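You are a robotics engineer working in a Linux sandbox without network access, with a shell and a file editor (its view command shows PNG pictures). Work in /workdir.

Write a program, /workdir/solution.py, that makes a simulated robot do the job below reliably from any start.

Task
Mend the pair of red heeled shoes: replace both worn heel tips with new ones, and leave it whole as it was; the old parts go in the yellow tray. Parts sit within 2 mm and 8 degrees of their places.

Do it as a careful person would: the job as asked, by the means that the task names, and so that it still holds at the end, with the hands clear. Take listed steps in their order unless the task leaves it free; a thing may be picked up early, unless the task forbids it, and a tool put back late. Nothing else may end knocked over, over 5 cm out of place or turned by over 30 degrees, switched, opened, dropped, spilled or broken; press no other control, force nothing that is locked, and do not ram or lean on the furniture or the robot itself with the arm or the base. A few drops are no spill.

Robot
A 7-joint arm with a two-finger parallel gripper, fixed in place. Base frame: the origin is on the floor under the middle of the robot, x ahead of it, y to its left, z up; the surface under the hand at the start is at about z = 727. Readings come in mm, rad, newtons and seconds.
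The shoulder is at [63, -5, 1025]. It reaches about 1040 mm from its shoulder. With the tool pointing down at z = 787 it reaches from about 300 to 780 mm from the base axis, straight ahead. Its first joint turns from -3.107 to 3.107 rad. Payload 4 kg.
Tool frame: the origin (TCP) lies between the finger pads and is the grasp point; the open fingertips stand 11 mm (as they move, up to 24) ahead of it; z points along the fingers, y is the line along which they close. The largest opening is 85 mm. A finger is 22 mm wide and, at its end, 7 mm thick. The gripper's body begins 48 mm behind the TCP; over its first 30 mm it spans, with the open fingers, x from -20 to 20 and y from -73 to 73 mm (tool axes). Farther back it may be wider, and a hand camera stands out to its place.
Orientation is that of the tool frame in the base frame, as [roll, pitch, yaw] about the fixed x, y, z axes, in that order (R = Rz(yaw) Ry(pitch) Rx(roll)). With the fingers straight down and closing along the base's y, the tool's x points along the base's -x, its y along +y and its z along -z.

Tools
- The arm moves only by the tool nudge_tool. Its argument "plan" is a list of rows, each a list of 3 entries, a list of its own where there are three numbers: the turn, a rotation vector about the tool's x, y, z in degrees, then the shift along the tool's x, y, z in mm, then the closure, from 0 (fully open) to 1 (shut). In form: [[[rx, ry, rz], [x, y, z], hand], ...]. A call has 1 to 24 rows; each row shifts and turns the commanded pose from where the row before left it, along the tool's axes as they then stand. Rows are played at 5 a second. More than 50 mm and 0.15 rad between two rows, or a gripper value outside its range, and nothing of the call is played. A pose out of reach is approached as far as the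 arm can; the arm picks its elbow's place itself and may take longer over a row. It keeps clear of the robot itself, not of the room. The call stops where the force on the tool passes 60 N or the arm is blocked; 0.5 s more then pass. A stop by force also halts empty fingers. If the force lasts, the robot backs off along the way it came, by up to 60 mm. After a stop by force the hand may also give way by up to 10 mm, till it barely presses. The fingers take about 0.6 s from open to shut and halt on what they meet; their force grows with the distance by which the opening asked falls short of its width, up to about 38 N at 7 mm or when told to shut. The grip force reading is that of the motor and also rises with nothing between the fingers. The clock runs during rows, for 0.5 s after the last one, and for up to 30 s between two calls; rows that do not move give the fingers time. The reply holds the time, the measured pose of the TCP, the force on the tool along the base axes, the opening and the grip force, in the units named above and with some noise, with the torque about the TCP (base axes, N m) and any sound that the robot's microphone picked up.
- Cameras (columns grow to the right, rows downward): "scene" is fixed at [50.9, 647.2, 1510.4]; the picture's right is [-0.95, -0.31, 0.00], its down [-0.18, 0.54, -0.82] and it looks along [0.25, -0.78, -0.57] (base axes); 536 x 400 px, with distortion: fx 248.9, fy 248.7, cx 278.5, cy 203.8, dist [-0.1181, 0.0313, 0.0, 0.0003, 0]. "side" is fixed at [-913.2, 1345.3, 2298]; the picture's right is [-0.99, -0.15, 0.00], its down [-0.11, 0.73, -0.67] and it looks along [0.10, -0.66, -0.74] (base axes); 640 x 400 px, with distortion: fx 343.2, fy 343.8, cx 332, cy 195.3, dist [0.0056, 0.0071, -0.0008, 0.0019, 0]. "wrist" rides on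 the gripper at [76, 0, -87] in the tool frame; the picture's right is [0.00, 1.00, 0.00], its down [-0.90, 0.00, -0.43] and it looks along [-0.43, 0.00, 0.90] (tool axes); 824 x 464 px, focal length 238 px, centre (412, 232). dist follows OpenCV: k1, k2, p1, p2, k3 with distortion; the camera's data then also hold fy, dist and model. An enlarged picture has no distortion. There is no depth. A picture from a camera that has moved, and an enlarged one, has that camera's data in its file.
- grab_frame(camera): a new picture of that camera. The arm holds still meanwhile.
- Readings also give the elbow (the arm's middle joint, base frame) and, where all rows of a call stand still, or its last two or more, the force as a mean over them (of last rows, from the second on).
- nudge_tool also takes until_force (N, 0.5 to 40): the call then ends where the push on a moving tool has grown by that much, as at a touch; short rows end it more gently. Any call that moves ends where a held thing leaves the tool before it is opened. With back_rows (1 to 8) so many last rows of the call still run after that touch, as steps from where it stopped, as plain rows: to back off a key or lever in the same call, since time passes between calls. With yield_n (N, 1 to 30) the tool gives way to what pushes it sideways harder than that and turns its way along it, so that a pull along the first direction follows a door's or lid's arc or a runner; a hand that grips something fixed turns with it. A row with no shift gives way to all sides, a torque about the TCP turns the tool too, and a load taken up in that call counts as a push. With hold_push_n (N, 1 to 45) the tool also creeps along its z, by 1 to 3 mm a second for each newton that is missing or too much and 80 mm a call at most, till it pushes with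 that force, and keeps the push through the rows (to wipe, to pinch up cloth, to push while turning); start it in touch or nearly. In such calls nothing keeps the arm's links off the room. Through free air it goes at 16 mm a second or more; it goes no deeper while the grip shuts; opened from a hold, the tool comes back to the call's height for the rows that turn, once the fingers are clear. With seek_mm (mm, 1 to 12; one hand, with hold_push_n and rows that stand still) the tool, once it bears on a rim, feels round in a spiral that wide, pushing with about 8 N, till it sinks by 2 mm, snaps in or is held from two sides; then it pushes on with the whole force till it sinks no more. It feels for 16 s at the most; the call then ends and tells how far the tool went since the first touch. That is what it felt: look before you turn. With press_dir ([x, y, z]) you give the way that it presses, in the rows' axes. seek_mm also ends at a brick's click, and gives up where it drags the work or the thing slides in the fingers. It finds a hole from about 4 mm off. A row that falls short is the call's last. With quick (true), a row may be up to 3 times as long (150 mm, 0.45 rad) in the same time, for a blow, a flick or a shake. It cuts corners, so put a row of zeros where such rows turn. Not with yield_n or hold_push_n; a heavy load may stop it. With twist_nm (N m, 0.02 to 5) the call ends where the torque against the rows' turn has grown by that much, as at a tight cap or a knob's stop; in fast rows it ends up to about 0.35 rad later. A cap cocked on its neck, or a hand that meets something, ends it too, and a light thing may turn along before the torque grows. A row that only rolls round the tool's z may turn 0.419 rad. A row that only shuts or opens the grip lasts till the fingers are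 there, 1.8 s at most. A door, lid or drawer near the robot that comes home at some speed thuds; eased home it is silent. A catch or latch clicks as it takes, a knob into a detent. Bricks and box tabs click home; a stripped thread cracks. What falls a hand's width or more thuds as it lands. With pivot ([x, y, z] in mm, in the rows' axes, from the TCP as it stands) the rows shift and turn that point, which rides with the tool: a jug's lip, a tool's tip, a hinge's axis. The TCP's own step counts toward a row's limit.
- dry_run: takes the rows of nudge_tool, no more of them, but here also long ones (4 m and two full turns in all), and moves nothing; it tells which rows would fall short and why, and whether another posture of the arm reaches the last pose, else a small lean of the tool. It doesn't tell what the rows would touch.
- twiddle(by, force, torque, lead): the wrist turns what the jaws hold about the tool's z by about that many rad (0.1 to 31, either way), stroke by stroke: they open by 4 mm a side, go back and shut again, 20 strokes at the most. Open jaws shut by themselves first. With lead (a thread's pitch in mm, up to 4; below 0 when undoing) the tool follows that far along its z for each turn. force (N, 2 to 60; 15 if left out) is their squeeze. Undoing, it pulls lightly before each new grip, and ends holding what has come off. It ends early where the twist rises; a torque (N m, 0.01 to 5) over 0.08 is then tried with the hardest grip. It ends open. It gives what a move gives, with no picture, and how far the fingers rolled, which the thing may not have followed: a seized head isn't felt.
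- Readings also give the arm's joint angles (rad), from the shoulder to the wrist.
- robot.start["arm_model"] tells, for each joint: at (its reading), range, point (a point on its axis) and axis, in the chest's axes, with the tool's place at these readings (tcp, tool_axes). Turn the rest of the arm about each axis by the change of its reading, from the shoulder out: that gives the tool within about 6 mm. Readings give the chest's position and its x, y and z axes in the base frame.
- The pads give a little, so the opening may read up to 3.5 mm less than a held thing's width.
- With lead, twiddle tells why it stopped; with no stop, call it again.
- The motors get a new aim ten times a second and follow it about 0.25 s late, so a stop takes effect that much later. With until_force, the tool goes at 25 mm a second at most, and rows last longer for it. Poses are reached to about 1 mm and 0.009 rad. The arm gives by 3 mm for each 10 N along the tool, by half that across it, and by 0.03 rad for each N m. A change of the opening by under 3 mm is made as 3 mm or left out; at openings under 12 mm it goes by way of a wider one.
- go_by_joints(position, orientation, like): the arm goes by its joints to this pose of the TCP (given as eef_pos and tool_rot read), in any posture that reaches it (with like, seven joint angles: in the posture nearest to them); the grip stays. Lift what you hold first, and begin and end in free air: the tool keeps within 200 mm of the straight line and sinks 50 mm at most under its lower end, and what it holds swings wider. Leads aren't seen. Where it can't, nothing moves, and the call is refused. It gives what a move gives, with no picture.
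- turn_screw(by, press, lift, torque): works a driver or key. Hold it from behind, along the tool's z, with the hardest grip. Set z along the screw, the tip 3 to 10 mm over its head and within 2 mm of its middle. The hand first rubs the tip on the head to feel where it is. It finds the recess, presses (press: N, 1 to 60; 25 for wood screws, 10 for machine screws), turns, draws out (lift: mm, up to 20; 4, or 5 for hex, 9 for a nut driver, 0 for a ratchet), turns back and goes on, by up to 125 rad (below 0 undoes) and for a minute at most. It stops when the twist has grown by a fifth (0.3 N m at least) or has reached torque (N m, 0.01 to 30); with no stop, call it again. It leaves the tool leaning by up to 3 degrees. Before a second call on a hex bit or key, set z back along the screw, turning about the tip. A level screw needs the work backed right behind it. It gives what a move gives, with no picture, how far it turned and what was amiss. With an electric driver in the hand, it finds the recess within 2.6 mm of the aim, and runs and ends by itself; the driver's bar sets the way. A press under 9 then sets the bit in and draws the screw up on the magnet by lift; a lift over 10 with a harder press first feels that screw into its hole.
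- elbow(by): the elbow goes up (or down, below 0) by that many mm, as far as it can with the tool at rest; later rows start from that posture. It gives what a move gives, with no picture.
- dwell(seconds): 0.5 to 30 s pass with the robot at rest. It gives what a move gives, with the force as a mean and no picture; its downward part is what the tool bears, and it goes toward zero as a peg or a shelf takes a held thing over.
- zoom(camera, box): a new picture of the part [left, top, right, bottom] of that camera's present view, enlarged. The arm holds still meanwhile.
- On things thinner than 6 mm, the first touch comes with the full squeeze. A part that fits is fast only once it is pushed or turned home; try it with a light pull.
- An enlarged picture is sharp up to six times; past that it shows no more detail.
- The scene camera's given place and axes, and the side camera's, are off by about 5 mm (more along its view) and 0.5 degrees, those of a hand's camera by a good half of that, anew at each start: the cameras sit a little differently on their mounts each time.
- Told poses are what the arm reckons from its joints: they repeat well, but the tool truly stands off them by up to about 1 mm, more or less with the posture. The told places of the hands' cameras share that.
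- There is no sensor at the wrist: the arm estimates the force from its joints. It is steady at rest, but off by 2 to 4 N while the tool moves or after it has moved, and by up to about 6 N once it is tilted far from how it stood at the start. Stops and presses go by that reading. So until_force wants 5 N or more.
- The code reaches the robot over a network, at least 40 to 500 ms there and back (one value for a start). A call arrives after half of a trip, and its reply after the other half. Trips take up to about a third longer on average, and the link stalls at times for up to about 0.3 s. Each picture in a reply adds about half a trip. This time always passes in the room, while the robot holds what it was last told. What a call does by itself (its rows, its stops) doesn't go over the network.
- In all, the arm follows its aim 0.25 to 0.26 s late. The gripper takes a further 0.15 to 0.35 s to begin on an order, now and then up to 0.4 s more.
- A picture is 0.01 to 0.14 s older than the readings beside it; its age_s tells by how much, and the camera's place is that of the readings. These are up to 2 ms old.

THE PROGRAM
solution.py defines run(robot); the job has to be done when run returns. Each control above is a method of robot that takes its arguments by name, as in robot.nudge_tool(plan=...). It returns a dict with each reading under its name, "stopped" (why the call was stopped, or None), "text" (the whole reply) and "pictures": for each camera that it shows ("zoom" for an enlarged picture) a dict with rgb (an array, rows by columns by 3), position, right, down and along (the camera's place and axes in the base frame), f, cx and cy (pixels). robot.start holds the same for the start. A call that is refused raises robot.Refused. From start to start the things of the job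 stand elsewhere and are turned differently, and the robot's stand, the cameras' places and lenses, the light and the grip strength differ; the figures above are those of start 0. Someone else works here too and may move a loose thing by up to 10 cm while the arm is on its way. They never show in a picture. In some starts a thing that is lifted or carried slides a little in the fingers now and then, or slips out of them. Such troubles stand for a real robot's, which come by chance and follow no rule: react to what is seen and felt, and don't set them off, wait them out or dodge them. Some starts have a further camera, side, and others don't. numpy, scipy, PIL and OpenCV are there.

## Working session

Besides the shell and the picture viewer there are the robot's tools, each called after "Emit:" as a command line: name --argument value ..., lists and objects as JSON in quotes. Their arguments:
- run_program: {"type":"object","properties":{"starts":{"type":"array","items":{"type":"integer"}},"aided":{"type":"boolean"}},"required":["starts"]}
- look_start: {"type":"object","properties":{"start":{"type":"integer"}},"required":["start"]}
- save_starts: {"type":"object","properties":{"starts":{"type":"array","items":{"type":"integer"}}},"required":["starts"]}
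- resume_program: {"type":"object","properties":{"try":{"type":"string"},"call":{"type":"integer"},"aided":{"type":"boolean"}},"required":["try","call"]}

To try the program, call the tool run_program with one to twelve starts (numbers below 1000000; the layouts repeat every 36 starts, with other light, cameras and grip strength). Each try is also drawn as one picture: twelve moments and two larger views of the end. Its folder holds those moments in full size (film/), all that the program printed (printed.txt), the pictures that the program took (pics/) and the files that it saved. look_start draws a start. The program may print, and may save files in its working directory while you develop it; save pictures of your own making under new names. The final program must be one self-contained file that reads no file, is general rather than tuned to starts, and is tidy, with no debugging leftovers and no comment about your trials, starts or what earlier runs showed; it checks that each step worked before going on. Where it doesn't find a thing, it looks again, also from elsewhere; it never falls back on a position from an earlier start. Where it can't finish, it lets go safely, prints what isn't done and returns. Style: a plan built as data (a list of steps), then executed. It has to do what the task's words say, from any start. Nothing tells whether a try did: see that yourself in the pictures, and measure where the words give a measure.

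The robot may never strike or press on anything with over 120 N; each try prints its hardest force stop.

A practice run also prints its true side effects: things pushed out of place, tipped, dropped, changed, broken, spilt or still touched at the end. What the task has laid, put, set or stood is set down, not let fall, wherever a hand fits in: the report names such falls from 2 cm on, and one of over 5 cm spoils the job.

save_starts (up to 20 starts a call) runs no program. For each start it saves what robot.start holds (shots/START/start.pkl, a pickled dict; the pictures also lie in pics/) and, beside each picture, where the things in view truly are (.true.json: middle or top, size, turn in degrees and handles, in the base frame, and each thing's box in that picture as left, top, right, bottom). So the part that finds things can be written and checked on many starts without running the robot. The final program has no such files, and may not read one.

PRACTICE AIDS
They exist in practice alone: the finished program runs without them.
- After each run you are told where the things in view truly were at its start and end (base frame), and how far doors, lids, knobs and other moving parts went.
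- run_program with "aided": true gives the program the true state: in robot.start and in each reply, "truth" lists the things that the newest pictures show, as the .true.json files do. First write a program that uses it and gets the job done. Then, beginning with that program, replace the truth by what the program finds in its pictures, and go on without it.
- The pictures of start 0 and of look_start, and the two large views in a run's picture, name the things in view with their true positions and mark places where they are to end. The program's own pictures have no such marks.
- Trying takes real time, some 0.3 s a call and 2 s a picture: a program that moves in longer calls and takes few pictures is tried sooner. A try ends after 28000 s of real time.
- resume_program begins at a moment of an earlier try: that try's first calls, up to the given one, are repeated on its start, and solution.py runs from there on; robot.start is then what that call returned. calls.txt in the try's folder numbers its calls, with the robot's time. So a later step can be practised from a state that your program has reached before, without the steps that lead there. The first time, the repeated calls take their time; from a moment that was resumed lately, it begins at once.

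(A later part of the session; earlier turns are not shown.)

View /workdir/v/m0.png

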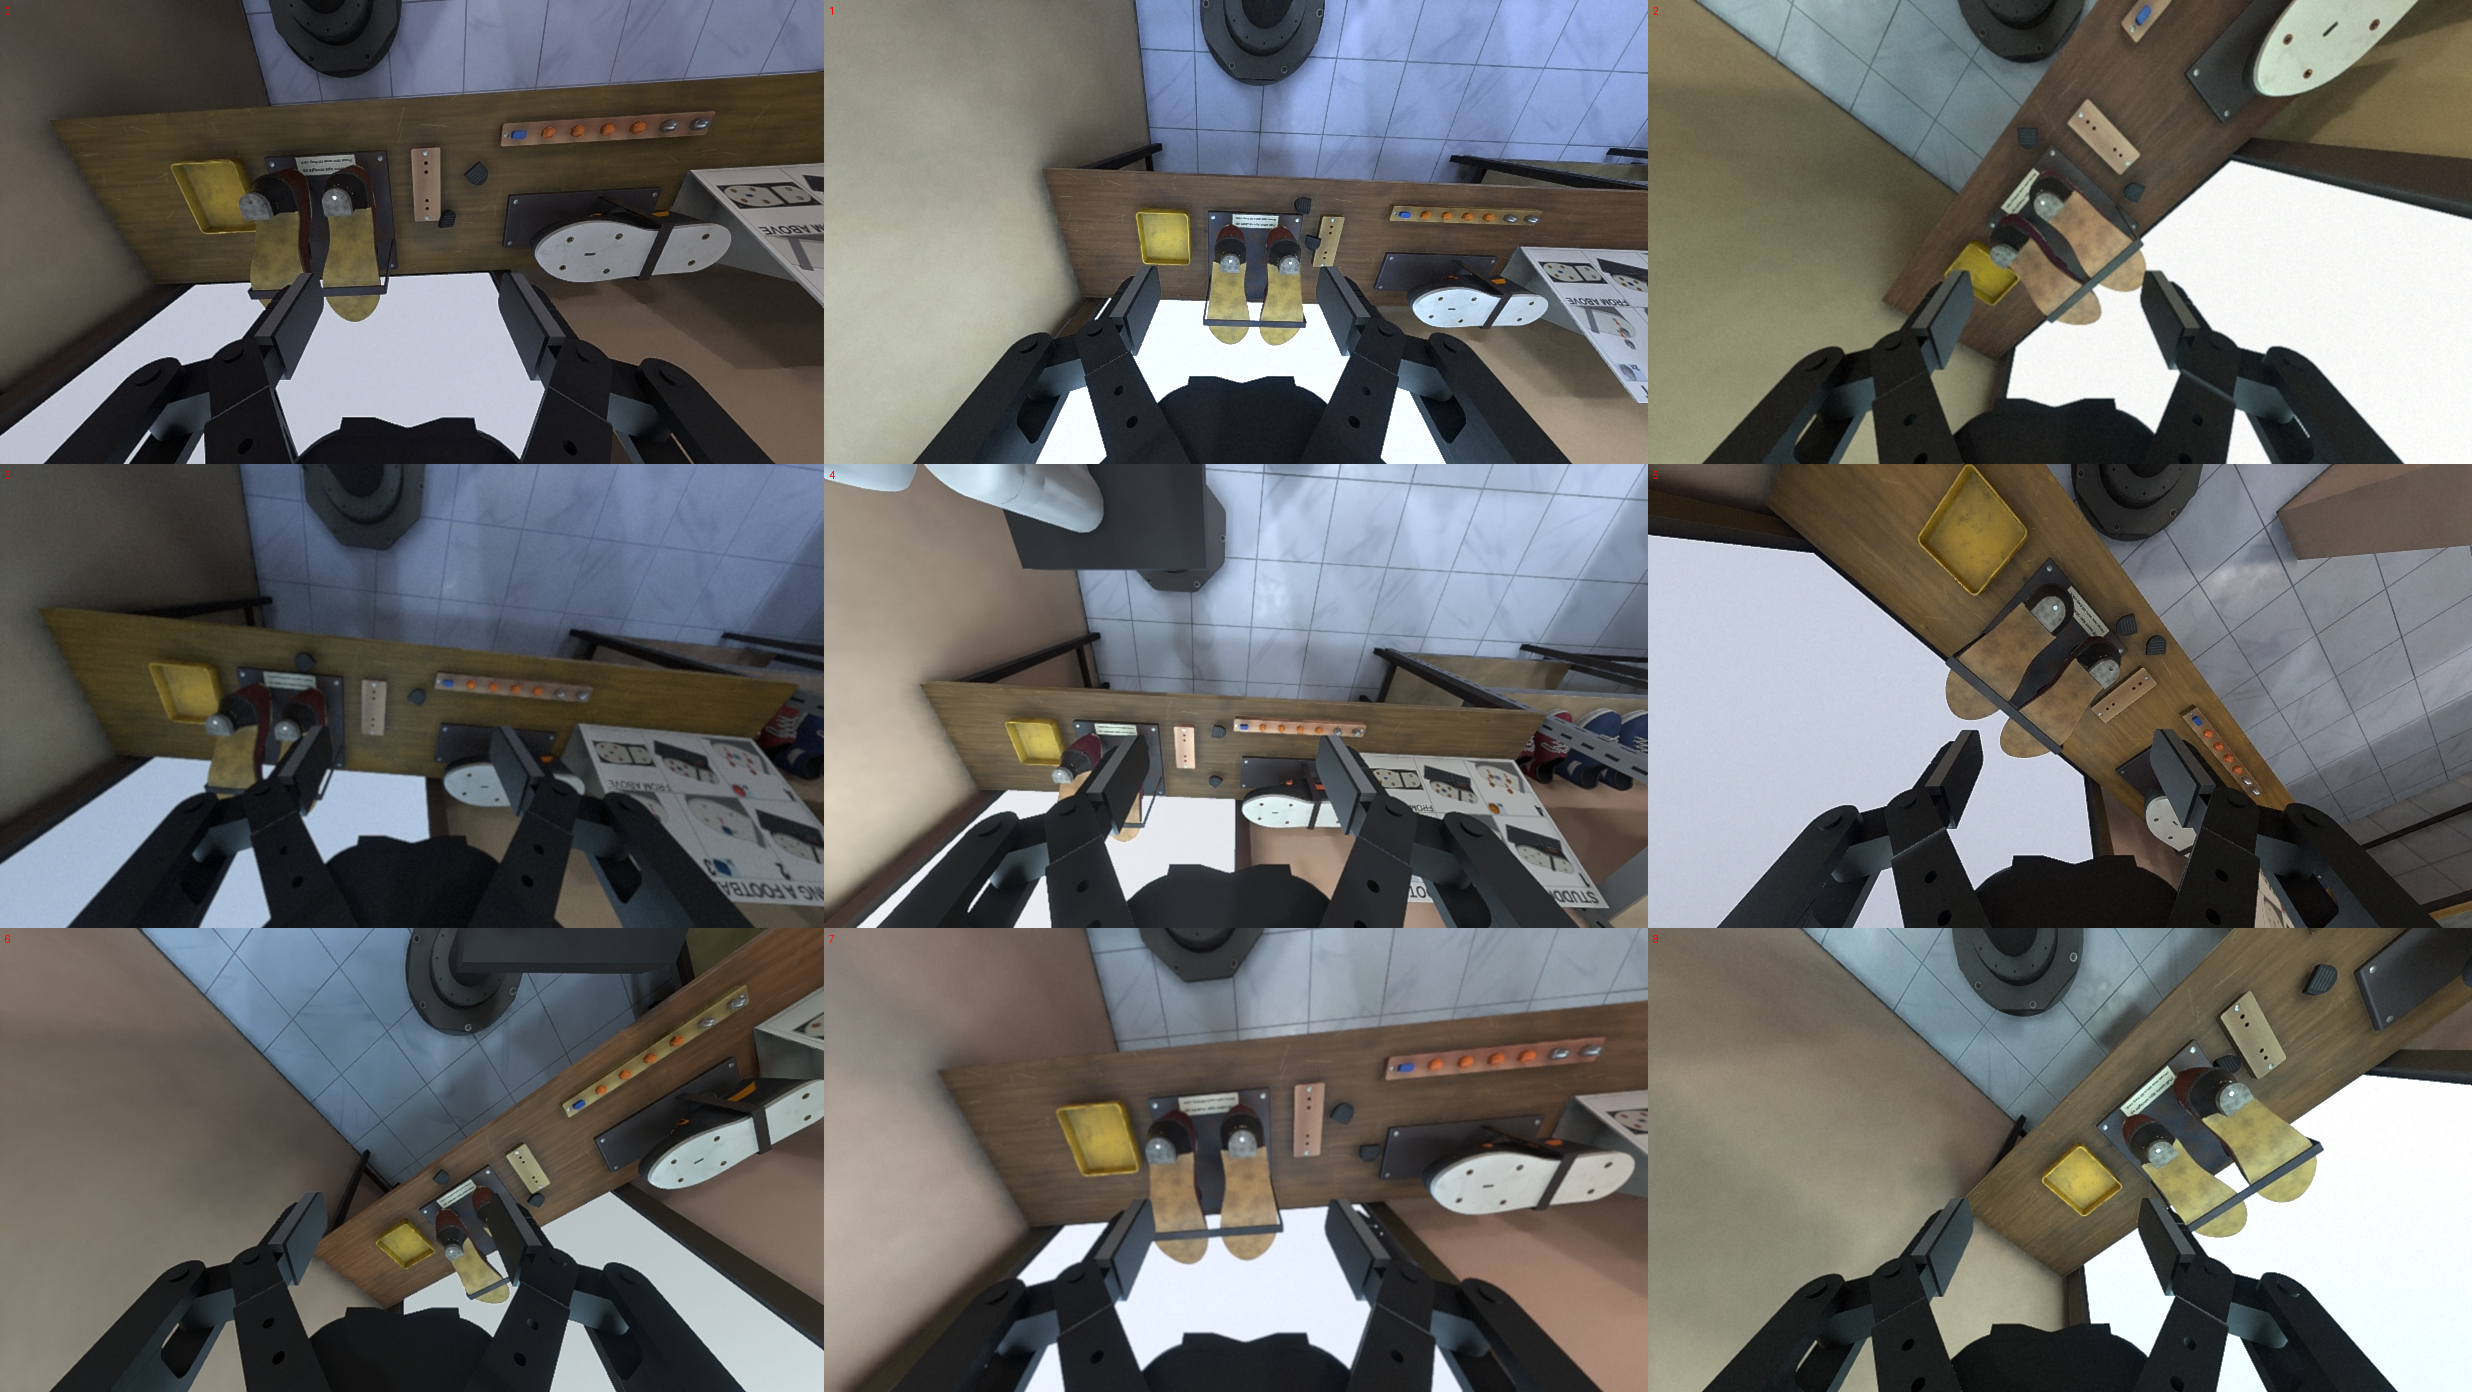

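```bash
cd /workdir; python3 -c "
import pickle,json,glob,numpy as np
from scipy.spatial.transform import Rotation as Ro
np.set_printoptions(precision=2,suppress=True,linewidth=200)
for s in range(36):
    d=pickle.load(open(f'shots/{s}/start.pkl','rb'))
    R=Ro.from_euler('xyz',d['tool_rot']).as_matrix(); c=d['pictures']['wrist']
    print(s,R.T@(c['position']-d['eef_pos']),R.T@c['along'],R.T@c['right'],c['f'],c['rgb'].shape,'dist' in c,d['joint angles'], d['chest position'][2])
"
```

```text
0 [ 76.1   -0.99 -86.3 ] [-0.43 -0.    0.9 ] [0. 1. 0.] 238.4 (464, 824, 3) False [0.496, 0.452, -0.199, 1.19, 0.086, 1.506, 2.463] 1024.7
1 [ 75.8   -0.89 -86.  ] [-0.43 -0.    0.9 ] [0. 1. 0.] 238.4 (464, 824, 3) False [0.171, 0.218, 0.565, 1.379, -0.117, 1.578, -2.758] 1024.9
2 [ 75.9   -0.99 -86.2 ] [-0.43 -0.    0.9 ] [-0.  1.  0.] 238.4 (464, 824, 3) False [-0.138, 0.529, -0.805, 1.15, 0.372, 1.602, 2.562] 1024.8
3 [ 75.83  -0.91 -86.25] [-0.43  0.    0.9 ] [ 0.  1. -0.] 238.4 (464, 824, 3) False [0.01, 0.267, -0.59, 1.398, 0.148, 1.518, 2.55] 1024.9
4 [ 76.    -1.01 -86.2 ] [-0.43  0.    0.9 ] [-0.  1. -0.] 238.4 (464, 824, 3) False [0.916, 0.058, -0.009, 1.421, 0.0, 1.663, 2.215] 1024.9
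5 [ 76.    -0.79 -85.9 ] [-0.43 -0.    0.9 ] [0. 1. 0.] 238.4 (464, 824, 3) False [-0.347, 0.456, 0.464, 1.19, -0.199, 1.539, -2.365] 1024.8
6 [ 75.93  -0.82 -86.25] [-0.43  0.    0.9 ] [ 0.  1. -0.] 238.4 (464, 824, 3) False [-0.284, 0.129, 0.396, 1.421, -0.049, 1.6, -2.464] 1024.8
7 [ 76.17  -0.61 -85.85] [-0.43 -0.    0.9 ] [0. 1. 0.] 238.4 (464, 824, 3) False [-0.183, 0.534, -0.815, 1.201, 0.377, 1.559, 2.58] 1025.1
8 [ 76.1  -1.2 -86.2] [-0.43  0.    0.9 ] [ 0.  1. -0.] 238.4 (464, 824, 3) False [-0.291, 0.358, -0.96, 1.489, 0.293, 1.445, 2.468] 1024.7
9 [ 76.1   -0.77 -86.  ] [-0.43  0.    0.9 ] [ 0.  1. -0.] 238.4 (464, 824, 3) False [2.065, -0.422, 1.278, 1.593, 0.405, 1.669, 2.368] 1024.9
10 [ 76.1  -1.  -86.2] [-0.43  0.    0.9 ] [ 0.  1. -0.] 238.4 (464, 824, 3) False [-0.569, 0.391, -1.127, 1.407, 0.353, 1.56, 2.611] 1024.7
11 [ 76.07  -0.71 -86.25] [-0.43  0.    0.9 ] [ 0.  1. -0.] 238.4 (464, 824, 3) False [1.007, 0.346, 0.084, 1.363, -0.031, 1.433, 2.215] 1024.6
12 [ 76.    -0.73 -86.3 ] [-0.43 -0.    0.9 ] [0. 1. 0.] 238.4 (464, 824, 3) False [-0.541, 0.253, 0.407, 1.396, -0.099, 1.513, -2.199] 1024.7
13 [ 76.07  -0.92 -86.05] [-0.43 -0.    0.9 ] [-0.  1.  0.] 238.4 (464, 824, 3) False [0.044, 0.347, 0.485, 1.374, -0.159, 1.461, -2.707] 1025.0
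14 [ 75.9   -0.73 -86.2 ] [-0.43 -0.    0.9 ] [-0.  1.  0.] 238.4 (464, 824, 3) False [-0.12, 0.469, 0.621, 1.264, -0.267, 1.491, -2.429] 1024.8
15 [ 76.    -1.22 -86.1 ] [-0.43 -0.    0.9 ] [-0.  1.  0.] 238.4 (464, 824, 3) False [0.211, 0.244, -0.393, 1.374, 0.093, 1.539, 2.546] 1024.8
16 [ 76.2  -0.6 -86.1] [-0.43 -0.    0.9 ] [-0.  1.  0.] 238.4 (464, 824, 3) False [0.016, 0.237, 0.635, 1.456, -0.141, 1.494, -2.525] 1024.9
17 [ 75.9   -1.01 -86.3 ] [-0.43 -0.    0.9 ] [-0.  1. -0.] 238.4 (464, 824, 3) False [0.494, 0.45, -0.204, 1.121, 0.089, 1.58, 2.464] 1024.8
18 [ 75.8   -0.83 -86.1 ] [-0.43 -0.    0.9 ] [0. 1. 0.] 238.4 (464, 824, 3) False [-0.688, 0.243, 0.087, 1.443, -0.021, 1.457, -2.367] 1024.9
19 [ 75.9   -0.86 -86.3 ] [-0.43 -0.    0.9 ] [0. 1. 0.] 238.4 (464, 824, 3) False [-0.822, 0.545, -1.37, 1.538, 0.534, 1.496, 2.581] 1024.7
20 [ 76.1   -1.09 -86.3 ] [-0.43  0.    0.9 ] [-0.  1. -0.] 238.4 (464, 824, 3) False [0.819, 0.232, -0.007, 1.532, 0.002, 1.377, 2.316] 1024.9
21 [ 75.99  -0.66 -86.02] [-0.43 -0.    0.9 ] [-0.  1.  0.] 238.4 (464, 824, 3) False [-0.675, 0.424, -1.223, 1.36, 0.398, 1.627, 2.644] 1024.8
22 [ 76.    -0.89 -86.  ] [-0.43 -0.    0.9 ] [-0.  1.  0.] 238.4 (464, 824, 3) False [-0.106, 0.281, -0.7, 1.356, 0.18, 1.567, 2.567] 1024.9
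23 [ 76.    -0.54 -86.2 ] [-0.43 -0.    0.9 ] [-0.  1.  0.] 238.4 (464, 824, 3) False [1.457, 0.131, -0.005, 1.597, 0.0, 1.415, 1.681] 1024.7
24 [ 76.2   -1.12 -86.  ] [-0.43 -0.    0.9 ] [-0.  1.  0.] 238.4 (464, 824, 3) False [-0.761, 0.442, -1.398, 1.538, 0.435, 1.527, 2.501] 1024.8
25 [ 75.97  -1.28 -86.15] [-0.43  0.    0.9 ] [ 0.  1. -0.] 238.4 (464, 824, 3) False [-0.248, 0.229, 0.367, 1.227, -0.082, 1.702, -2.546] 1024.7
26 [ 75.8   -0.76 -86.3 ] [-0.43  0.    0.9 ] [ 0.  1. -0.] 238.4 (464, 824, 3) False [1.087, 0.278, 0.012, 1.377, -0.003, 1.487, 2.065] 1024.9
27 [ 75.8  -0.8 -86.1] [-0.43  0.    0.9 ] [ 0.  1. -0.] 238.4 (464, 824, 3) False [-0.382, 0.202, 0.335, 1.274, -0.066, 1.676, -2.436] 1024.8
28 [ 75.9   -0.88 -86.2 ] [-0.43  0.    0.9 ] [ 0.  1. -0.] 238.4 (464, 824, 3) False [0.927, 0.255, 0.028, 1.37, -0.007, 1.517, 2.243] 1024.9
29 [ 75.8   -0.89 -86.2 ] [-0.43  0.    0.9 ] [ 0.  1. -0.] 238.4 (464, 824, 3) False [0.175, 0.222, 0.571, 1.442, -0.119, 1.513, -2.749] 1024.8
30 [ 75.83  -0.83 -86.55] [-0.43  0.    0.9 ] [-0.  1. -0.] 238.4 (464, 824, 3) False [-0.677, 0.417, -1.162, 1.477, 0.382, 1.496, 2.658] 1024.6
31 [ 75.97  -0.9  -85.95] [-0.43 -0.    0.9 ] [-0.  1.  0.] 238.4 (464, 824, 3) False [0.709, 0.426, 0.007, 1.145, -0.003, 1.573, 2.44] 1024.7
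32 [ 76.    -0.92 -86.  ] [-0.43  0.    0.9 ] [ 0.  1. -0.] 238.4 (464, 824, 3) False [1.201, 0.087, -0.003, 1.454, 0.0, 1.599, 1.937] 1024.9
33 [ 75.9   -0.82 -86.  ] [-0.43 -0.    0.9 ] [-0.  1. -0.] 238.4 (464, 824, 3) False [0.93, 0.316, 0.007, 1.422, -0.002, 1.403, 2.218] 1024.7
34 [ 76.13  -0.66 -86.05] [-0.43  0.    0.9 ] [ 0.  1. -0.] 238.4 (464, 824, 3) False [0.527, 0.456, -0.187, 1.223, 0.082, 1.468, 2.438] 1024.8
35 [ 76.03  -0.83 -86.15] [-0.43 -0.    0.9 ] [-0.  1.  0.] 238.4 (464, 824, 3) False [0.574, 0.243, -0.176, 1.4, 0.044, 1.499, 2.395] 1024.7
```

```bash
cd /workdir; mkdir -p dev; cat > dev/base.py <<'EOF'
import numpy as np, cv2, pickle
from scipy.spatial.transform import Rotation as Ro
np.set_printoptions(precision=2, suppress=True, linewidth=200)

def down_R(yaw):
    """Fingers down; yaw = heading (rad) of tool -x."""
    return Ro.from_euler('z', yaw).as_matrix() @ np.diag([-1.0, 1.0, -1.0])

class Arm:
    def __init__(s, robot):
        s.r = robot; s.last = robot.start; s.hand = 0.0
        s.p = np.array(s.last['eef_pos'], float); s.R = Ro.from_euler('xyz', s.last['tool_rot']).as_matrix()
        c = robot.start['pictures'].get('wrist')
        s.n = 0
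    def meas(s):
        return np.array(s.last['eef_pos'], float), Ro.from_euler('xyz', s.last['tool_rot']).as_matrix()
    def rows(s, p, R, hand, step=40, ang=0.13):
        rv = Ro.from_matrix(s.R.T @ R).as_rotvec()
        n = max(1, int(np.ceil(np.linalg.norm(p - s.p) / step)), int(np.ceil(np.linalg.norm(rv) / ang)))
        out = []; Rk = s.R
        for k in range(n):
            out.append([list(np.degrees(rv / n)), list(Rk.T @ (p - s.p) / n), hand])
            Rk = Rk @ Ro.from_rotvec(rv / n).as_matrix()
        return out
    def go(s, p, R=None, hand=None, step=40, ang=0.13, **kw):
        p = np.array(p, float); R = s.R if R is None else R
        if hand is not None: s.hand = hand
        rows = s.rows(p, R, s.hand, step, ang)
        for i in range(0, len(rows), 24):
            s.last = s.r.nudge_tool(plan=rows[i:i+24], **kw)
            if s.last['stopped']: break
        s.p, s.R = p, R
        if s.last['stopped']: s.p, s.R = s.meas()
        m, Rm = s.meas()
        print('go', p, '->', m, 'rot err', np.degrees(Ro.from_matrix(R.T @ Rm).as_rotvec()), 'F', s.last['contact_force'], 'w', s.last['grip_width'], s.last['stopped'], 't', s.last['time'])
        return s.last
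    def save(s, name, rep):
        pickle.dump(rep, open(name + '.pkl', 'wb'))
EOF
cat dev/base.py > solution.py; cat >> solution.py <<'EOF'

def proj(c, P):
    d = np.array(P) - c['position']; z = d @ c['along']
    return np.array([c['cx'] + c['f'] * (d @ c['right']) / z, c['cy'] + c['f'] * (d @ c['down']) / z])

def run(robot):
    a = Arm(robot)
    def zoom(P, h, name):
        r = robot.grab_frame(camera='wrist'); c = r['pictures']['wrist']
        u = proj(c, P)
        z = robot.zoom(camera='wrist', box=[int(u[0]-h*1.776), int(u[1]-h), int(u[0]+h*1.776), int(u[1]+h)])
        a.save(name, z)
        print(name, {k: (v if k != 'rgb' else v.shape) for k, v in z['pictures']['zoom'].items()})
    r = a.go([470, 150, 950], down_R(0))
    print(r['text']); print(r['pictures'].keys())
    zoom([485, 190, 877], 45, 'z1')
    zoom([440, 135, 735], 45, 'z2')
    a.go([500, 300, 950], down_R(0))
    a.go([500, 370, 830], down_R(0))
    zoom([481, 397, 740], 40, 'z3')
    zoom([561, 347, 740], 40, 'z4')
    zoom([500, 305, 740], 70, 'z5')
    a.go([470, 370, 830], down_R(0) @ Ro.from_euler('y', -0.5).as_matrix())
    zoom([481, 397, 740], 40, 'z6')
    zoom([561, 347, 740], 40, 'z7')
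    a.go([470, 370, 950], down_R(0))
    a.go([450, 190, 930], down_R(0) @ Ro.from_euler('y', -0.5).as_matrix())
    zoom([485, 190, 870], 50, 'z8')
    print(robot.dry_run(plan=[[[0,0,0],[-600,0,0],0]])['text'])
EOF
```

```text
(no output)
```

Emit:
run_program --starts '[0]' --aided true

```text
start 0: the program ran to its end; ended at 17 s after 23 calls; force stops 0; side effects: none; picture: runs/003_start0/film.png
truly, at the start (base frame, mm): black heel tip middle [481.0, 397.0, 737.0], turned -137.0 degrees; black heel tip middle [561.0, 347.0, 736.0], turned -11.0 degrees; worn heel tip middle [490.0, 86.0, 867.0], turned 3.0 degrees; worn heel tip middle [485.0, 190.0, 867.0], turned 3.0 degrees; scrap top [520.0, -60.0, 731.0], turned -87.0 degrees; blue centre cleat middle [416.0, 452.0, 745.0], turned -87.0 degrees; short orange stud middle [414.0, 498.0, 747.0], turned -87.0 degrees; short orange stud middle [411.0, 544.0, 747.0], turned -87.0 degrees
truly, at the end (base frame, mm): black heel tip middle [481.0, 397.0, 737.0], turned -137.0 degrees; black heel tip middle [561.0, 347.0, 736.0], turned -11.0 degrees; worn heel tip middle [490.0, 86.0, 867.0], turned 3.0 degrees; worn heel tip middle [485.0, 190.0, 867.0], turned 3.0 degrees; scrap top [520.0, -60.0, 731.0], turned -87.0 degrees; blue centre cleat middle [416.0, 452.0, 745.0], turned -87.0 degrees; yellow tray middle [520.0, -60.0, 741.0], turned -87.0 degrees; short orange stud middle [414.0, 498.0, 747.0], turned -87.0 degrees; short orange stud middle [411.0, 544.0, 747.0], turned -87.0 degrees; short orange stud middle [409.0, 590.0, 747.0], turned -87.0 degrees
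149.1, 1036.2]), 'right': array([-0.,  1., -0.]), 'down': array([0.9 , 0.  , 0.43]), 'along': array([ 0.43, -0.  , -0.9 ]), 'f': 1227.9, 'cx': 139.0, 'cy': 144.4, 'age_s': 0.047, 'rgb': (464, 824, 3)}
z2 {'position': array([ 394.3,  149.1, 1036.2]), 'right': array([-0.,  1., -0.]), 'down': array([0.9 , 0.  , 0.43]), 'along': array([ 0.43, -0.  , -0.9 ]), 'f': 1227.9, 'cx': 473.8, 'cy': 608.0, 'age_s': 0.02, 'rgb': (464, 824, 3)}
go [500. 300. 950.] -> [500.4 299.3 950. ] rot err [-0.03 -0.    0.03] F [0.2, 0.0, 1.0] w 85.2 None t 5.4
go [500. 370. 830.] -> [500.7 369.5 829.5] rot err [0.09 0.   0.03] F [0.2, 0.8, 0.6] w 85.2 None t 6.9
z3 {'position': array([424.3, 368.4, 916.1]), 'right': array([-0.,  1., -0.]), 'down': array([0.9 , 0.  , 0.43]), 'along': array([ 0.43, -0.  , -0.9 ]), 'f': 1382.8, 'cx': 197.4, 'cy': 417.6, 'age_s': 0.018, 'rgb': (464, 824, 3)}
z4 {'position': array([424.3, 368.4, 916.3]), 'right': array([-0.,  1., -0.]), 'down': array([0.9 , 0.  , 0.43]), 'along': array([ 0.43, -0.  , -0.9 ]), 'f': 1382.8, 'cx': 551.2, 'cy': -63.8, 'age_s': 0.025, 'rgb': (464, 824, 3)}
z5 {'position': array([424.3, 368.4, 916.2]), 'right': array([-0.,  1., -0.]), 'down': array([0.9 , 0.  , 0.43]), 'along': array([ 0.43, -0.  , -0.9 ]), 'f': 789.0, 'cx': 675.1, 'cy': 265.1, 'age_s': 0.041, 'rgb': (464, 824, 3)}
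go [470. 370. 830.] -> [470.1 369.5 830.1] rot err [0.01 0.23 0.08] F [2.0, 0.3, 2.2] w 85.2 None t 10.7
z6 {'position': array([362.6, 368.7, 869.8]), 'right': array([ 0.,  1., -0.]), 'down': array([0.59, 0.  , 0.81]), 'along': array([ 0.81, -0.  , -0.59]), 'f': 1382.8, 'cx': 185.8, 'cy': 516.2, 'age_s': 0.04, 'rgb': (464, 824, 3)}
z7 {'position': array([362.6, 368.7, 869.8]), 'right': array([ 0.,  1., -0.]), 'down': array([0.59, 0.  , 0.81]), 'along': array([ 0.81, -0.  , -0.59]), 'f': 1382.8, 'cx': 539.6, 'cy': 162.4, 'age_s': 0.046, 'rgb': (464, 824, 3)}
go [470. 370. 950.] -> [469.2 369.5 950.3] rot err [ 0.21 -0.17 -0.32] F [-0.1, 0.5, 0.1] w 85.2 None t 13.8
go [450. 190. 930.] -> [450.6 190.1 930.5] rot err [-0.14 -0.06 -0.08] F [1.1, 0.7, 2.8] w 85.2 None t 16.3
z8 {'position': array([342.7, 188.8, 969.4]), 'right': array([-0.,  1., -0.]), 'down': array([0.59, 0.  , 0.81]), 'along': array([ 0.81,  0.  , -0.59]), 'f': 1103.7, 'cx': 412.0, 'cy': 218.1, 'age_s': 0.016, 'rgb': (464, 824, 3)}
would fall short: row 1 (row 1: joint 4 at its end (1 is at the shoulder); short by 187.0 mm and 0.0 rad; no clear posture reaches the last pose from here)
```

```bash
cd /workdir; ls runs/003_start0 runs/003_start0/pics; cat runs/003_start0/printed.txt | head -30; cat runs/003_start0/calls.txt; python3 -c "
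from PIL import Image
import pickle
M=Image.new('RGB',(824*2,464*4))
for i in range(8):
    d=pickle.load(open(f'runs/003_start0/z{i+1}.pkl','rb'))
    M.paste(Image.fromarray(d['pictures']['zoom']['rgb']),((i%2)*824,(i//2)*464))
M.save('v/a.png')
"
```

```text
runs/003_start0:
calls.txt
film
film.png
pics
printed.txt
solution.py
z1.pkl
z2.pkl
z3.pkl
z4.pkl
z5.pkl
z6.pkl
z7.pkl
z8.pkl

runs/003_start0/pics:
000_scene.json
000_scene.png
000_side.json
000_side.png
000_wrist.json
000_wrist.png
002_wrist.json
002_wrist.png
003_zoom.json
003_zoom.png
004_wrist.json
004_wrist.png
005_zoom.json
005_zoom.png
009_wrist.json
009_wrist.png
010_zoom.json
010_zoom.png
011_wrist.json
011_wrist.png
012_zoom.json
012_zoom.png
013_wrist.json
013_wrist.png
014_zoom.json
014_zoom.png
017_wrist.json
017_wrist.png
018_zoom.json
018_zoom.png
019_wrist.json
019_wrist.png
020_zoom.json
020_zoom.png
024_wrist.json
024_wrist.png
025_zoom.json
025_zoom.png
go [470. 150. 950.] -> [470.2 149.4 949.4] rot err [-0.09 -0.    0.03] F [0.5, 0.2, -0.1] w 85.2 None t 1.6
time: 1.6
eef_pos: [470.2, 149.4, 949.4]
tool_rot: [3.14, 0.0, 3.141]
contact_force: [0.5, 0.2, -0.1]
torque: [0.05, 0.03, -0.03]
grip_width: 85.2
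gripper_force: 0.0
joint angles: [0.213, 0.407, -0.183, 1.681, 0.08, 1.061, 2.721]
elbow: [222.1, 30.0, 1412.0]
joints allow a turn about the tool's z of: [6.283, -1.396]
chest position: [0.0, 0.0, 1024.7]
chest axes: [[1.0, 0.0, 0.0], [0.0, 1.0, 0.0], [0.0, 0.0, 1.0]]
dict_keys([])
z1 {'position': array([ 394.3,  149.1, 1036.2]), 'right': array([-0.,  1., -0.]), 'down': array([0.9 , 0.  , 0.43]), 'along': array([ 0.43, -0.  , -0.9 ]), 'f': 1227.9, 'cx': 139.0, 'cy': 144.4, 'age_s': 0.047, 'rgb': (464, 824, 3)}
z2 {'position': array([ 394.3,  149.1, 1036.2]), 'right': array([-0.,  1., -0.]), 'down': array([0.9 , 0.  , 0.43]), 'along': array([ 0.43, -0.  , -0.9 ]), 'f': 1227.9, 'cx': 473.8, 'cy': 608.0, 'age_s': 0.02, 'rgb': (464, 824, 3)}
go [500. 300. 950.] -> [500.4 299.3 950. ] rot err [-0.03 -0.    0.03] F [0.2, 0.0, 1.0] w 85.2 None t 5.4
go [500. 370. 830.] -> [500.7 369.5 829.5] rot err [0.09 0.   0.03] F [0.2, 0.8, 0.6] w 85.2 None t 6.9
z3 {'position': array([424.3, 368.4, 916.1]), 'right': array([-0.,  1., -0.]), 'down': array([0.9 , 0.  , 0.43]), 'along': array([ 0.43, -0.  , -0.9 ]), 'f': 1382.8, 'cx': 197.4, 'cy': 417.6, 'age_s': 0.018, 'rgb': (464, 824, 3)}
z4 {'position': array([424.3, 368.4, 916.3]), 'right': array([-0.,  1., -0.]), 'down': array([0.9 , 0.  , 0.43]), 'along': array([ 0.43, -0.  , -0.9 ]), 'f': 1382.8, 'cx': 551.2, 'cy': -63.8, 'age_s': 0.025, 'rgb': (464, 824, 3)}
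z5 {'position': array([424.3, 368.4, 916.2]), 'right': array([-0.,  1., -0.]), 'down': array([0.9 , 0.  , 0.43]), 'along': array([ 0.43, -0.  , -0.9 ]), 'f': 789.0, 'cx': 675.1, 'cy': 265.1, 'age_s': 0.041, 'rgb': (464, 824, 3)}
go [470. 370. 830.] -> [470.1 369.5 830.1] rot err [0.01 0.23 0.08] F [2.0, 0.3, 2.2] w 85.2 None t 10.7
z6 {'position': array([362.6, 368.7, 869.8]), 'right': array([ 0.,  1., -0.]), 'down': array([0.59, 0.  , 0.81]), 'along': array([ 0.81, -0.  , -0.59]), 'f': 1382.8, 'cx': 185.8, 'cy': 516.2, 'age_s': 0.04, 'rgb': (464, 824, 3)}
z7 {'position': array([362.6, 368.7, 869.8]), 'right': array([ 0.,  1., -0.]), 'down': array([0.59, 0.  , 0.81]), 'along': array([ 0.81, -0.  , -0.59]), 'f': 1382.8, 'cx': 539.6, 'cy': 162.4, 'age_s': 0.046, 'rgb': (464, 824, 3)}
go [470. 370. 950.] -> [469.2 369.5 950.3] rot err [ 0.21 -0.17 -0.32] F [-0.1, 0.5, 0.1] w 85.2 None t 13.8
go [450. 190. 930.] -> [450.6 190.1 930.5] rot err [-0.14 -0.06 -0.08] F [1.1, 0.7, 2.8] w 85.2 None t 16.3
z8 {'position': array([342.7, 188.8, 969.4]), 'right': array([-0.,  1., -0.]), 'down': array([0.59, 0.  , 0.81]), 'along': array([ 0.81,  0.  , -0.59]), 'f': 1103.7, 'cx': 412.0, 'cy': 218.1, 'age_s': 0.016, 'rgb': (464, 824, 3)}
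would fall short: row 1 (row 1: joint 4 at its end (1 is at the shoulder); short by 187.0 mm and 0.0 rad; no clear posture reaches the last pose from here)
1 1.6 s nudge_tool
2 1.9 s grab_frame
3 2.2 s zoom
4 2.6 s grab_frame
5 3.0 s zoom
6 5.4 s nudge_tool
7 6.9 s nudge_tool
8 7.1 s grab_frame
9 7.5 s zoom
10 7.8 s grab_frame
11 8.2 s zoom
12 8.5 s grab_frame
13 8.9 s zoom
14 10.7 s nudge_tool
15 11.0 s grab_frame
16 11.3 s zoom
17 11.7 s grab_frame
18 12.0 s zoom
19 13.8 s nudge_tool
20 16.3 s nudge_tool
21 16.5 s grab_frame
22 16.9 s zoom
23 17.2 s dry_run
```

View /workdir/v/a.png

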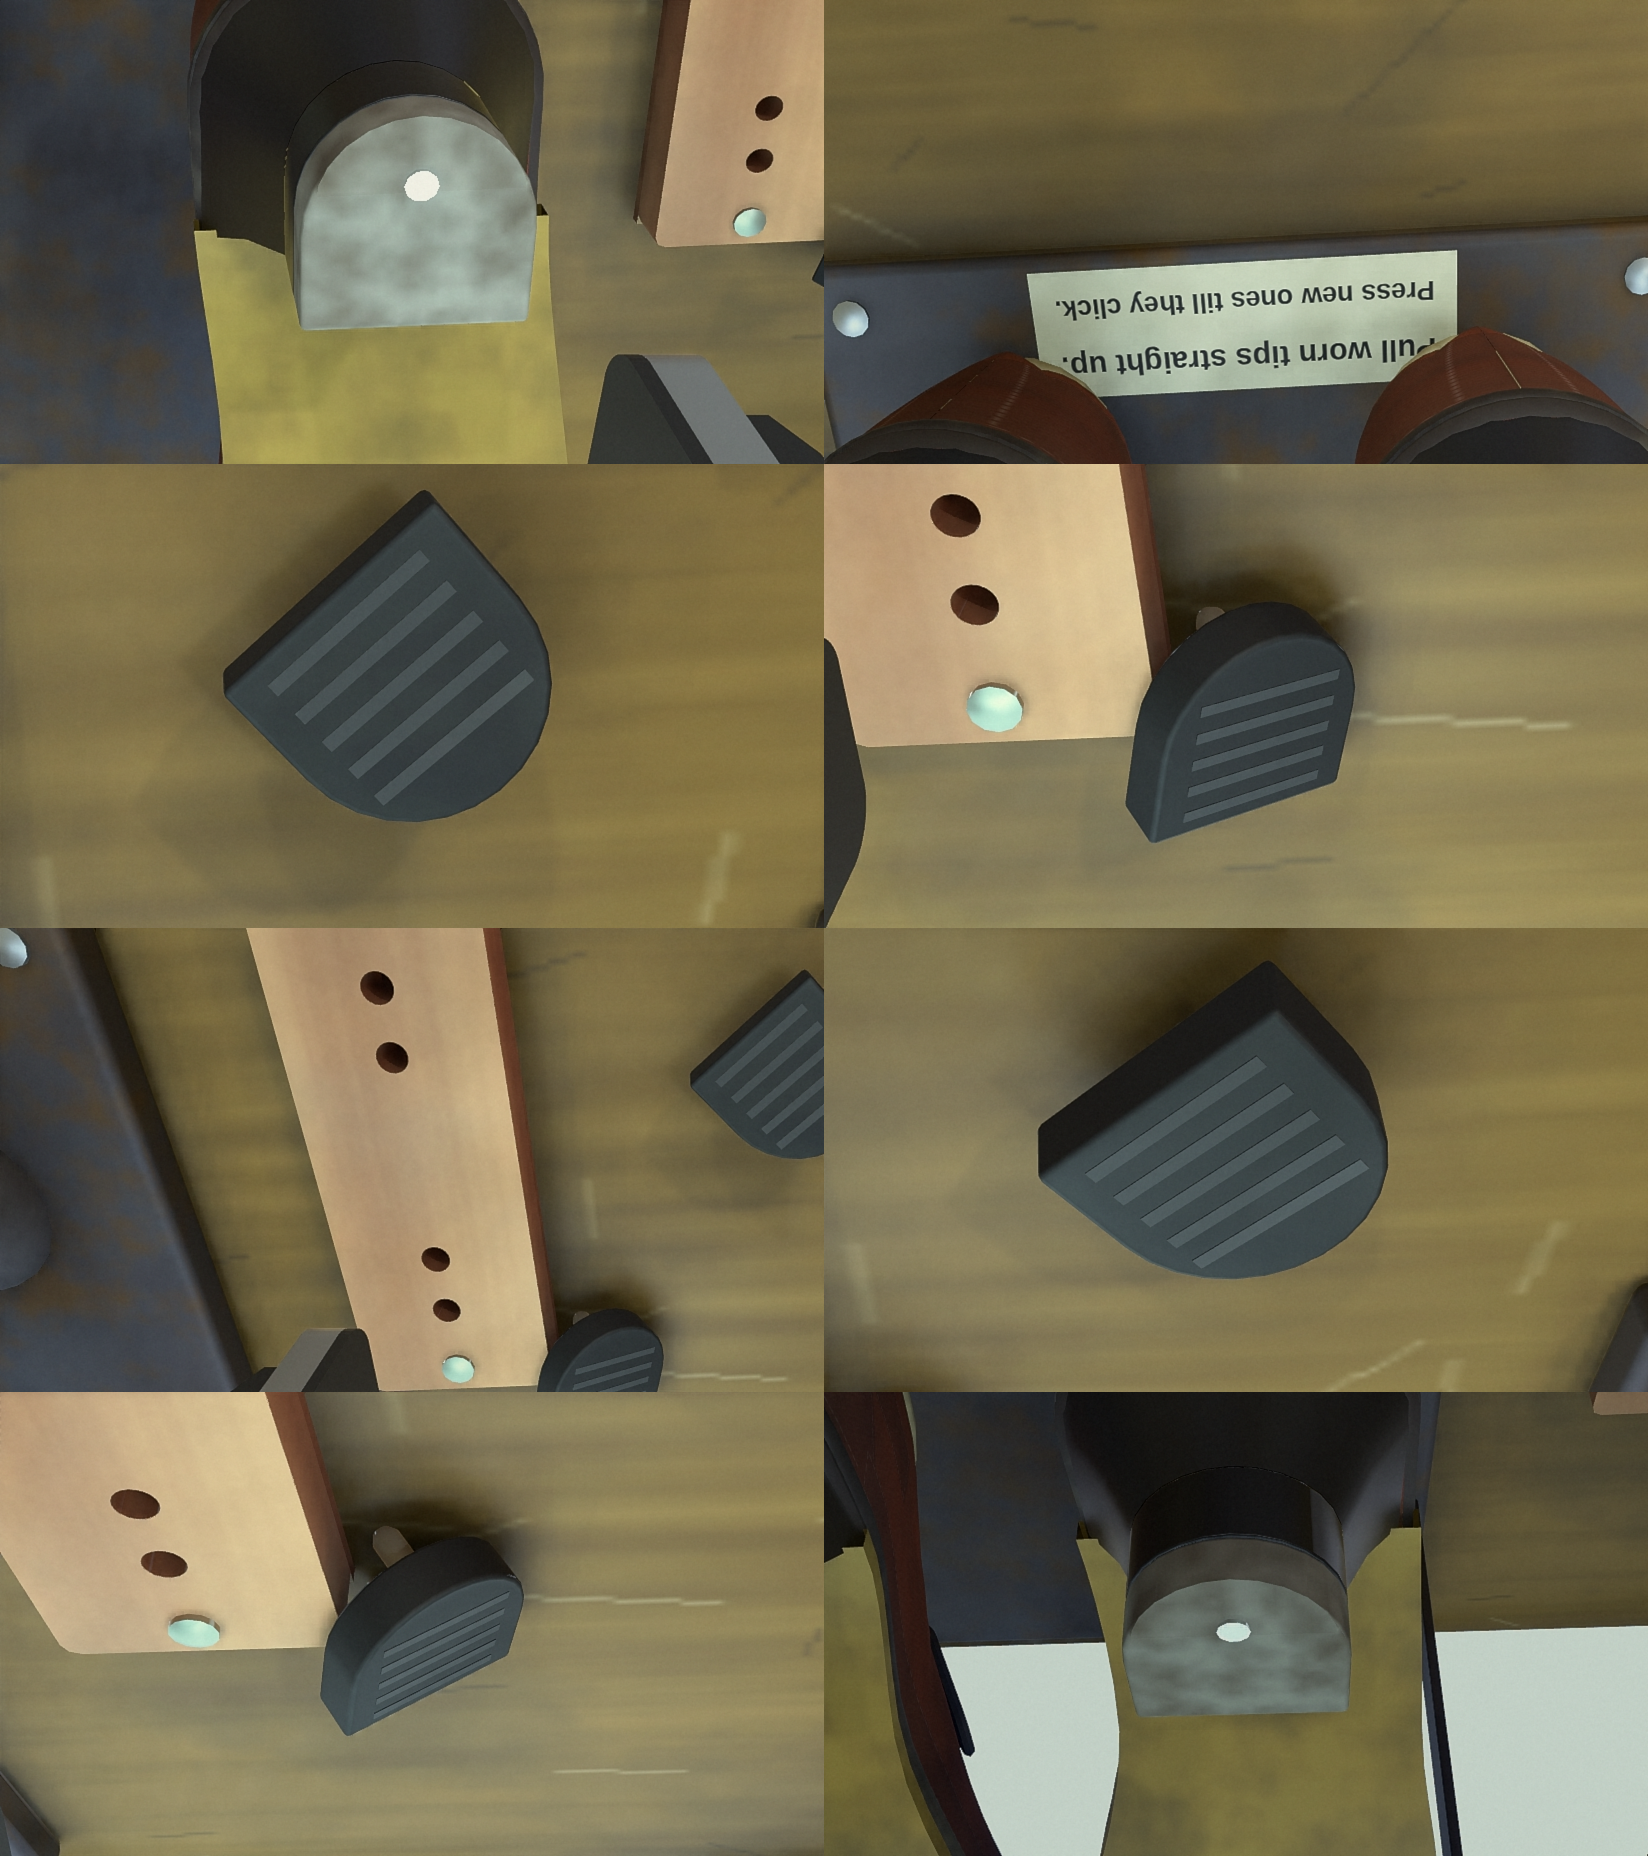

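```bash
cd /workdir; cat > dev/truth.py <<'EOF'
import pickle,json,glob,numpy as np
def things(s):
    seen={}
    for f in glob.glob(f'/workdir/shots/{s%36}/pics/*.true.json'):
        for t in json.load(open(f))['things']:
            seen[(t['name'],tuple(t.get('centre',t.get('top'))))]=t
    return list(seen.values())
def frame(s):
    T=things(s); w=[t for t in T if t['name']=='worn heel tip']
    a,b=np.array(w[0]['centre']),np.array(w[1]['centre']); yaw=np.radians(w[0]['yaw'])
    ey=np.array([-np.sin(yaw),np.cos(yaw),0]); d=(a-b)/np.linalg.norm(a-b)
    if d@ey<0: d=-d
    ey=d; ex=np.array([ey[1],-ey[0],0])
    o=(a+b)/2; o[2]-=139.7
    return o,np.array([ex,ey,[0,0,1]]).T
EOF
python3 -c "
import sys; sys.path.insert(0,'dev')
from truth import *
import cv2
from PIL import Image
np.set_printoptions(precision=0,suppress=True)
tiles=[]
for s in range(36):
    o,R=frame(s); d=pickle.load(open(f'shots/{s}/start.pkl','rb')); c=d['pictures']['wrist']
    yaw=np.degrees(np.arctan2(R[1,0],R[0,0]))
    print(s,o,round(yaw),[(t['name'][:2],R.T@(np.array(t.get('centre',t.get('top')))-o),round((t['yaw']-yaw+180)%360-180),t.get('tilt')) for t in things(s) if t['name'] in('black heel tip','scrap','blue centre cleat')].__repr__().replace('array',''))
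    X,Y=np.meshgrid(np.arange(-140,220,1.5),np.arange(-300,500,1.5),indexing='ij')
    P=o+np.stack([X,Y,0*X+10],-1)@R.T-c['position']; z=P@c['along']
    u=c['cx']+c['f']*(P@c['right'])/z; v=c['cy']+c['f']*(P@c['down'])/z
    im=cv2.remap(c['rgb'],u.astype('f4'),v.astype('f4'),cv2.INTER_CUBIC).copy()
    cv2.putText(im,str(s),(5,20),0,.6,(255,0,0),2)
    tiles.append(im)
M=np.vstack([np.hstack(tiles[i*4:i*4+4]) for i in range(9)])
Image.fromarray(M).save('v/a.png')
"
```

```text
0 [488. 138. 727.] 3 [('bl', ([  6., 259.,  10.]), -140, 0), ('bl', ([ 83., 205.,   9.]), -14, 35), ('sc', ([  23., -199.,    4.]), -90, None), ('bl', ([-56., 317.,  18.]), -90, 0)]
1 [600. -60. 723.] -2 [('bl', ([ 26., 138.,  10.]), 180, 37), ('bl', ([-62.,  97.,  10.]), 78, 35), ('sc', ([  21., -200.,    4.]), -90, None)]
2 [594.  90. 727.] 49 [('bl', ([-77.,  84.,  10.]), 129, 0), ('bl', ([128., 141.,  10.]), 20, 0), ('sc', ([  23., -200.,    4.]), -90, None), ('bl', ([-55., 317.,  18.]), -90, 0)]
3 [556. -70. 738.] -6 [('bl', ([-17., 261.,  11.]), -29, 0), ('bl', ([-72.,  34.,  11.]), 40, 0), ('sc', ([  22., -200.,    5.]), -90, None), ('bl', ([-56., 318.,  19.]), -90, 0)]
4 [541. -28. 737.] -3 [('bl', ([-35., 256.,  10.]), -99, 0), ('bl', ([128., 249.,  10.]), 54, 0), ('sc', ([  24., -200.,    4.]), -90, None)]
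5 [ 460. -263.  722.] -47 [('bl', ([-84., 128.,  11.]), 52, 0), ('bl', ([-64.,  63.,  11.]), 156, 0), ('sc', ([  22., -200.,    4.]), -90, None)]
6 [635. -86. 725.] 39 [('bl', ([-84.,   1.,  10.]), -167, 0), ('bl', ([110., 148.,  10.]), -63, 0), ('sc', ([  21., -200.,    4.]), -90, None)]
7 [568.  82. 739.] 5 [('bl', ([ 10., 231.,  11.]), -28, 0), ('bl', ([ 92., 286.,  11.]), 179, 0), ('sc', ([  22., -200.,    4.]), -90, None), ('bl', ([-56., 317.,  19.]), -90, 0)]
8 [452. 325. 722.] 45 [('bl', ([ 34., 119.,  10.]), -117, 38), ('bl', ([ 20., 272.,  10.]), -145, 0), ('sc', ([  22., -200.,    4.]), -90, None)]
9 [317. 385. 722.] 50 [('bl', ([-78.,  80.,  11.]), -76, 0), ('bl', ([ 65., 259.,  11.]), 61, 0), ('sc', ([  23., -199.,    4.]), -89, None)]
10 [556. 103. 728.] -1 [('bl', ([-61., -17.,   9.]), -101, 35), ('bl', ([ 31., 120.,  11.]), 81, 6), ('sc', ([  22., -201.,    4.]), -90, None)]
11 [657. 144. 735.] 6 [('bl', ([-63., 183.,  10.]), -64, 35), ('bl', ([-60., -31.,  11.]), -161, 0), ('sc', ([  23., -201.,    5.]), -90, None), ('bl', ([-57., 316.,  19.]), -90, 0)]
12 [609.  33. 739.] 0 [('bl', ([-60.,  -9.,   9.]), -140, 35), ('bl', ([-78.,  78.,  10.]), 100, 0), ('sc', ([  24., -200.,    4.]), -90, None)]
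13 [ 384. -316.  736.] -40 [('bl', ([132., 161.,  10.]), -116, 0), ('bl', ([ 49., 286.,  10.]), -43, 0), ('sc', ([  23., -200.,    4.]), -90, None), ('bl', ([-56., 316.,  18.]), -90, 0)]
14 [612. 124. 734.] 3 [('bl', ([  0., 244.,  11.]), -78, 0), ('bl', ([-70., -69.,  11.]), 36, 0), ('sc', ([  22., -201.,    4.]), -90, None)]
15 [572. 110. 724.] 2 [('bl', ([-84.,  48.,  11.]), 112, 0), ('bl', ([ 38., 209.,  12.]), -92, 13), ('sc', ([  24., -200.,    4.]), -90, None), ('bl', ([-58., 317.,  19.]), -90, 0)]
16 [544. -17. 733.] -6 [('bl', ([134., 167.,  11.]), 59, 0), ('bl', ([ 25., 249.,  11.]), -162, 0), ('sc', ([  22., -200.,    4.]), -90, None)]
17 [564. 316. 736.] 83 [('bl', ([-51.,  88.,  10.]), -91, 35), ('bl', ([176., 151.,  11.]), -93, 0), ('sc', ([  24., -199.,    4.]), -90, None), ('bl', ([-58., 317.,  19.]), -90, 0)]
18 [638. -57. 724.] -7 [('bl', ([-73., 193.,  11.]), 169, 0), ('bl', ([-73., -40.,  11.]), -123, 0), ('sc', ([  22., -200.,    5.]), -90, None)]
19 [556.  65. 724.] 2 [('bl', ([ 30., 274.,  10.]), -146, 0), ('bl', ([-43., 248.,  10.]), -85, 0), ('sc', ([  22., -200.,    4.]), -90, None)]
20 [600.  52. 735.] 2 [('bl', ([-48., 123.,  10.]), 170, 0), ('bl', ([-73., -46.,  10.]), 73, 0), ('sc', ([  21., -200.,    4.]), -90, None), ('bl', ([-55., 316.,  18.]), -90, 0)]
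21 [630. -45. 724.] -3 [('bl', ([ 48., 259.,  11.]), -25, 0), ('bl', ([ 22., 128.,  10.]), 75, 38), ('sc', ([  21., -200.,    4.]), -91, None)]
22 [567. 126. 726.] 49 [('bl', ([178., 140.,  10.]), 168, 0), ('bl', ([-56.,  48.,   9.]), 63, 35), ('sc', ([  23., -200.,    4.]), -90, None), ('bl', ([-55., 317.,  18.]), -90, 0)]
23 [373. 260. 739.] 44 [('bl', ([ 50., 119.,   9.]), -47, 35), ('bl', ([ 14., 208.,  12.]), 90, 13), ('sc', ([  23., -200.,    4.]), -90, None), ('bl', ([-56., 317.,  18.]), -90, 0)]
24 [541. 219. 735.] 7 [('bl', ([-42., 246.,  10.]), -165, 0), ('bl', ([ 30., 297.,  10.]), 89, 0), ('sc', ([  23., -200.,    4.]), -90, None)]
25 [582. -54. 740.] -5 [('bl', ([-64., -65.,  10.]), -154, 0), ('bl', ([-58.,  97.,   9.]), -28, 37), ('sc', ([  23., -200.,    4.]), -90, None)]
26 [302. 405. 732.] 95 [('bl', ([125., 125.,  11.]), 43, 0), ('bl', ([114., 229.,  11.]), 161, 0), ('sc', ([  22., -200.,    4.]), -90, None), ('bl', ([-54., 317.,  19.]), -90, 0)]
27 [501.  68. 736.] 0 [('bl', ([102., 186.,  10.]), 141, 37), ('bl', ([-65., -86.,  10.]), -71, 0), ('sc', ([  24., -200.,    4.]), -90, None)]
28 [478. 380. 723.] 85 [('bl', ([-69., 121.,  10.]), -99, 0), ('bl', ([145., 135.,  10.]), -35, 0), ('sc', ([  24., -200.,    4.]), -90, None), ('bl', ([-58., 317.,  18.]), -90, 0)]
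29 [592.  30. 728.] 3 [('bl', ([134., 284.,  11.]), -126, 0), ('bl', ([ 68., 247.,  11.]), -148, 0), ('sc', ([  23., -200.,    4.]), -90, None)]
30 [470. 352. 731.] 84 [('bl', ([138., 126.,   9.]), -129, 35), ('bl', ([-69., -61.,  10.]), 23, 0), ('sc', ([  22., -200.,    4.]), -90, None)]
31 [366. 380. 737.] 47 [('bl', ([ -8., 129.,  10.]), 131, 37), ('bl', ([124., 188.,  11.]), -132, 0), ('sc', ([  22., -200.,    4.]), -90, None)]
32 [408. 374. 735.] 51 [('bl', ([144., 261.,  10.]), 14, 0), ('bl', ([-60., -65.,   9.]), 135, 35), ('sc', ([  23., -200.,    4.]), -90, None), ('bl', ([-56., 317.,  18.]), -90, 0)]
33 [604.  88. 724.] 1 [('bl', ([ 80., 254.,  10.]), -154, 0), ('bl', ([-92., 180.,  10.]), -141, 0), ('sc', ([  22., -200.,    4.]), -90, None), ('bl', ([-55., 317.,  18.]), -90, 0)]
34 [618.  98. 722.] 4 [('bl', ([ 26., 287.,  10.]), -65, 0), ('bl', ([-70.,  83.,  10.]), -142, 0), ('sc', ([  24., -200.,    4.]), -90, None), ('bl', ([-57., 317.,  18.]), -90, 0)]
35 [634. 170. 723.] 3 [('bl', ([-59., -61.,   9.]), -25, 36), ('bl', ([ 60., 220.,  10.]), 118, 0), ('sc', ([  24., -200.,    4.]), -89, None)]
```

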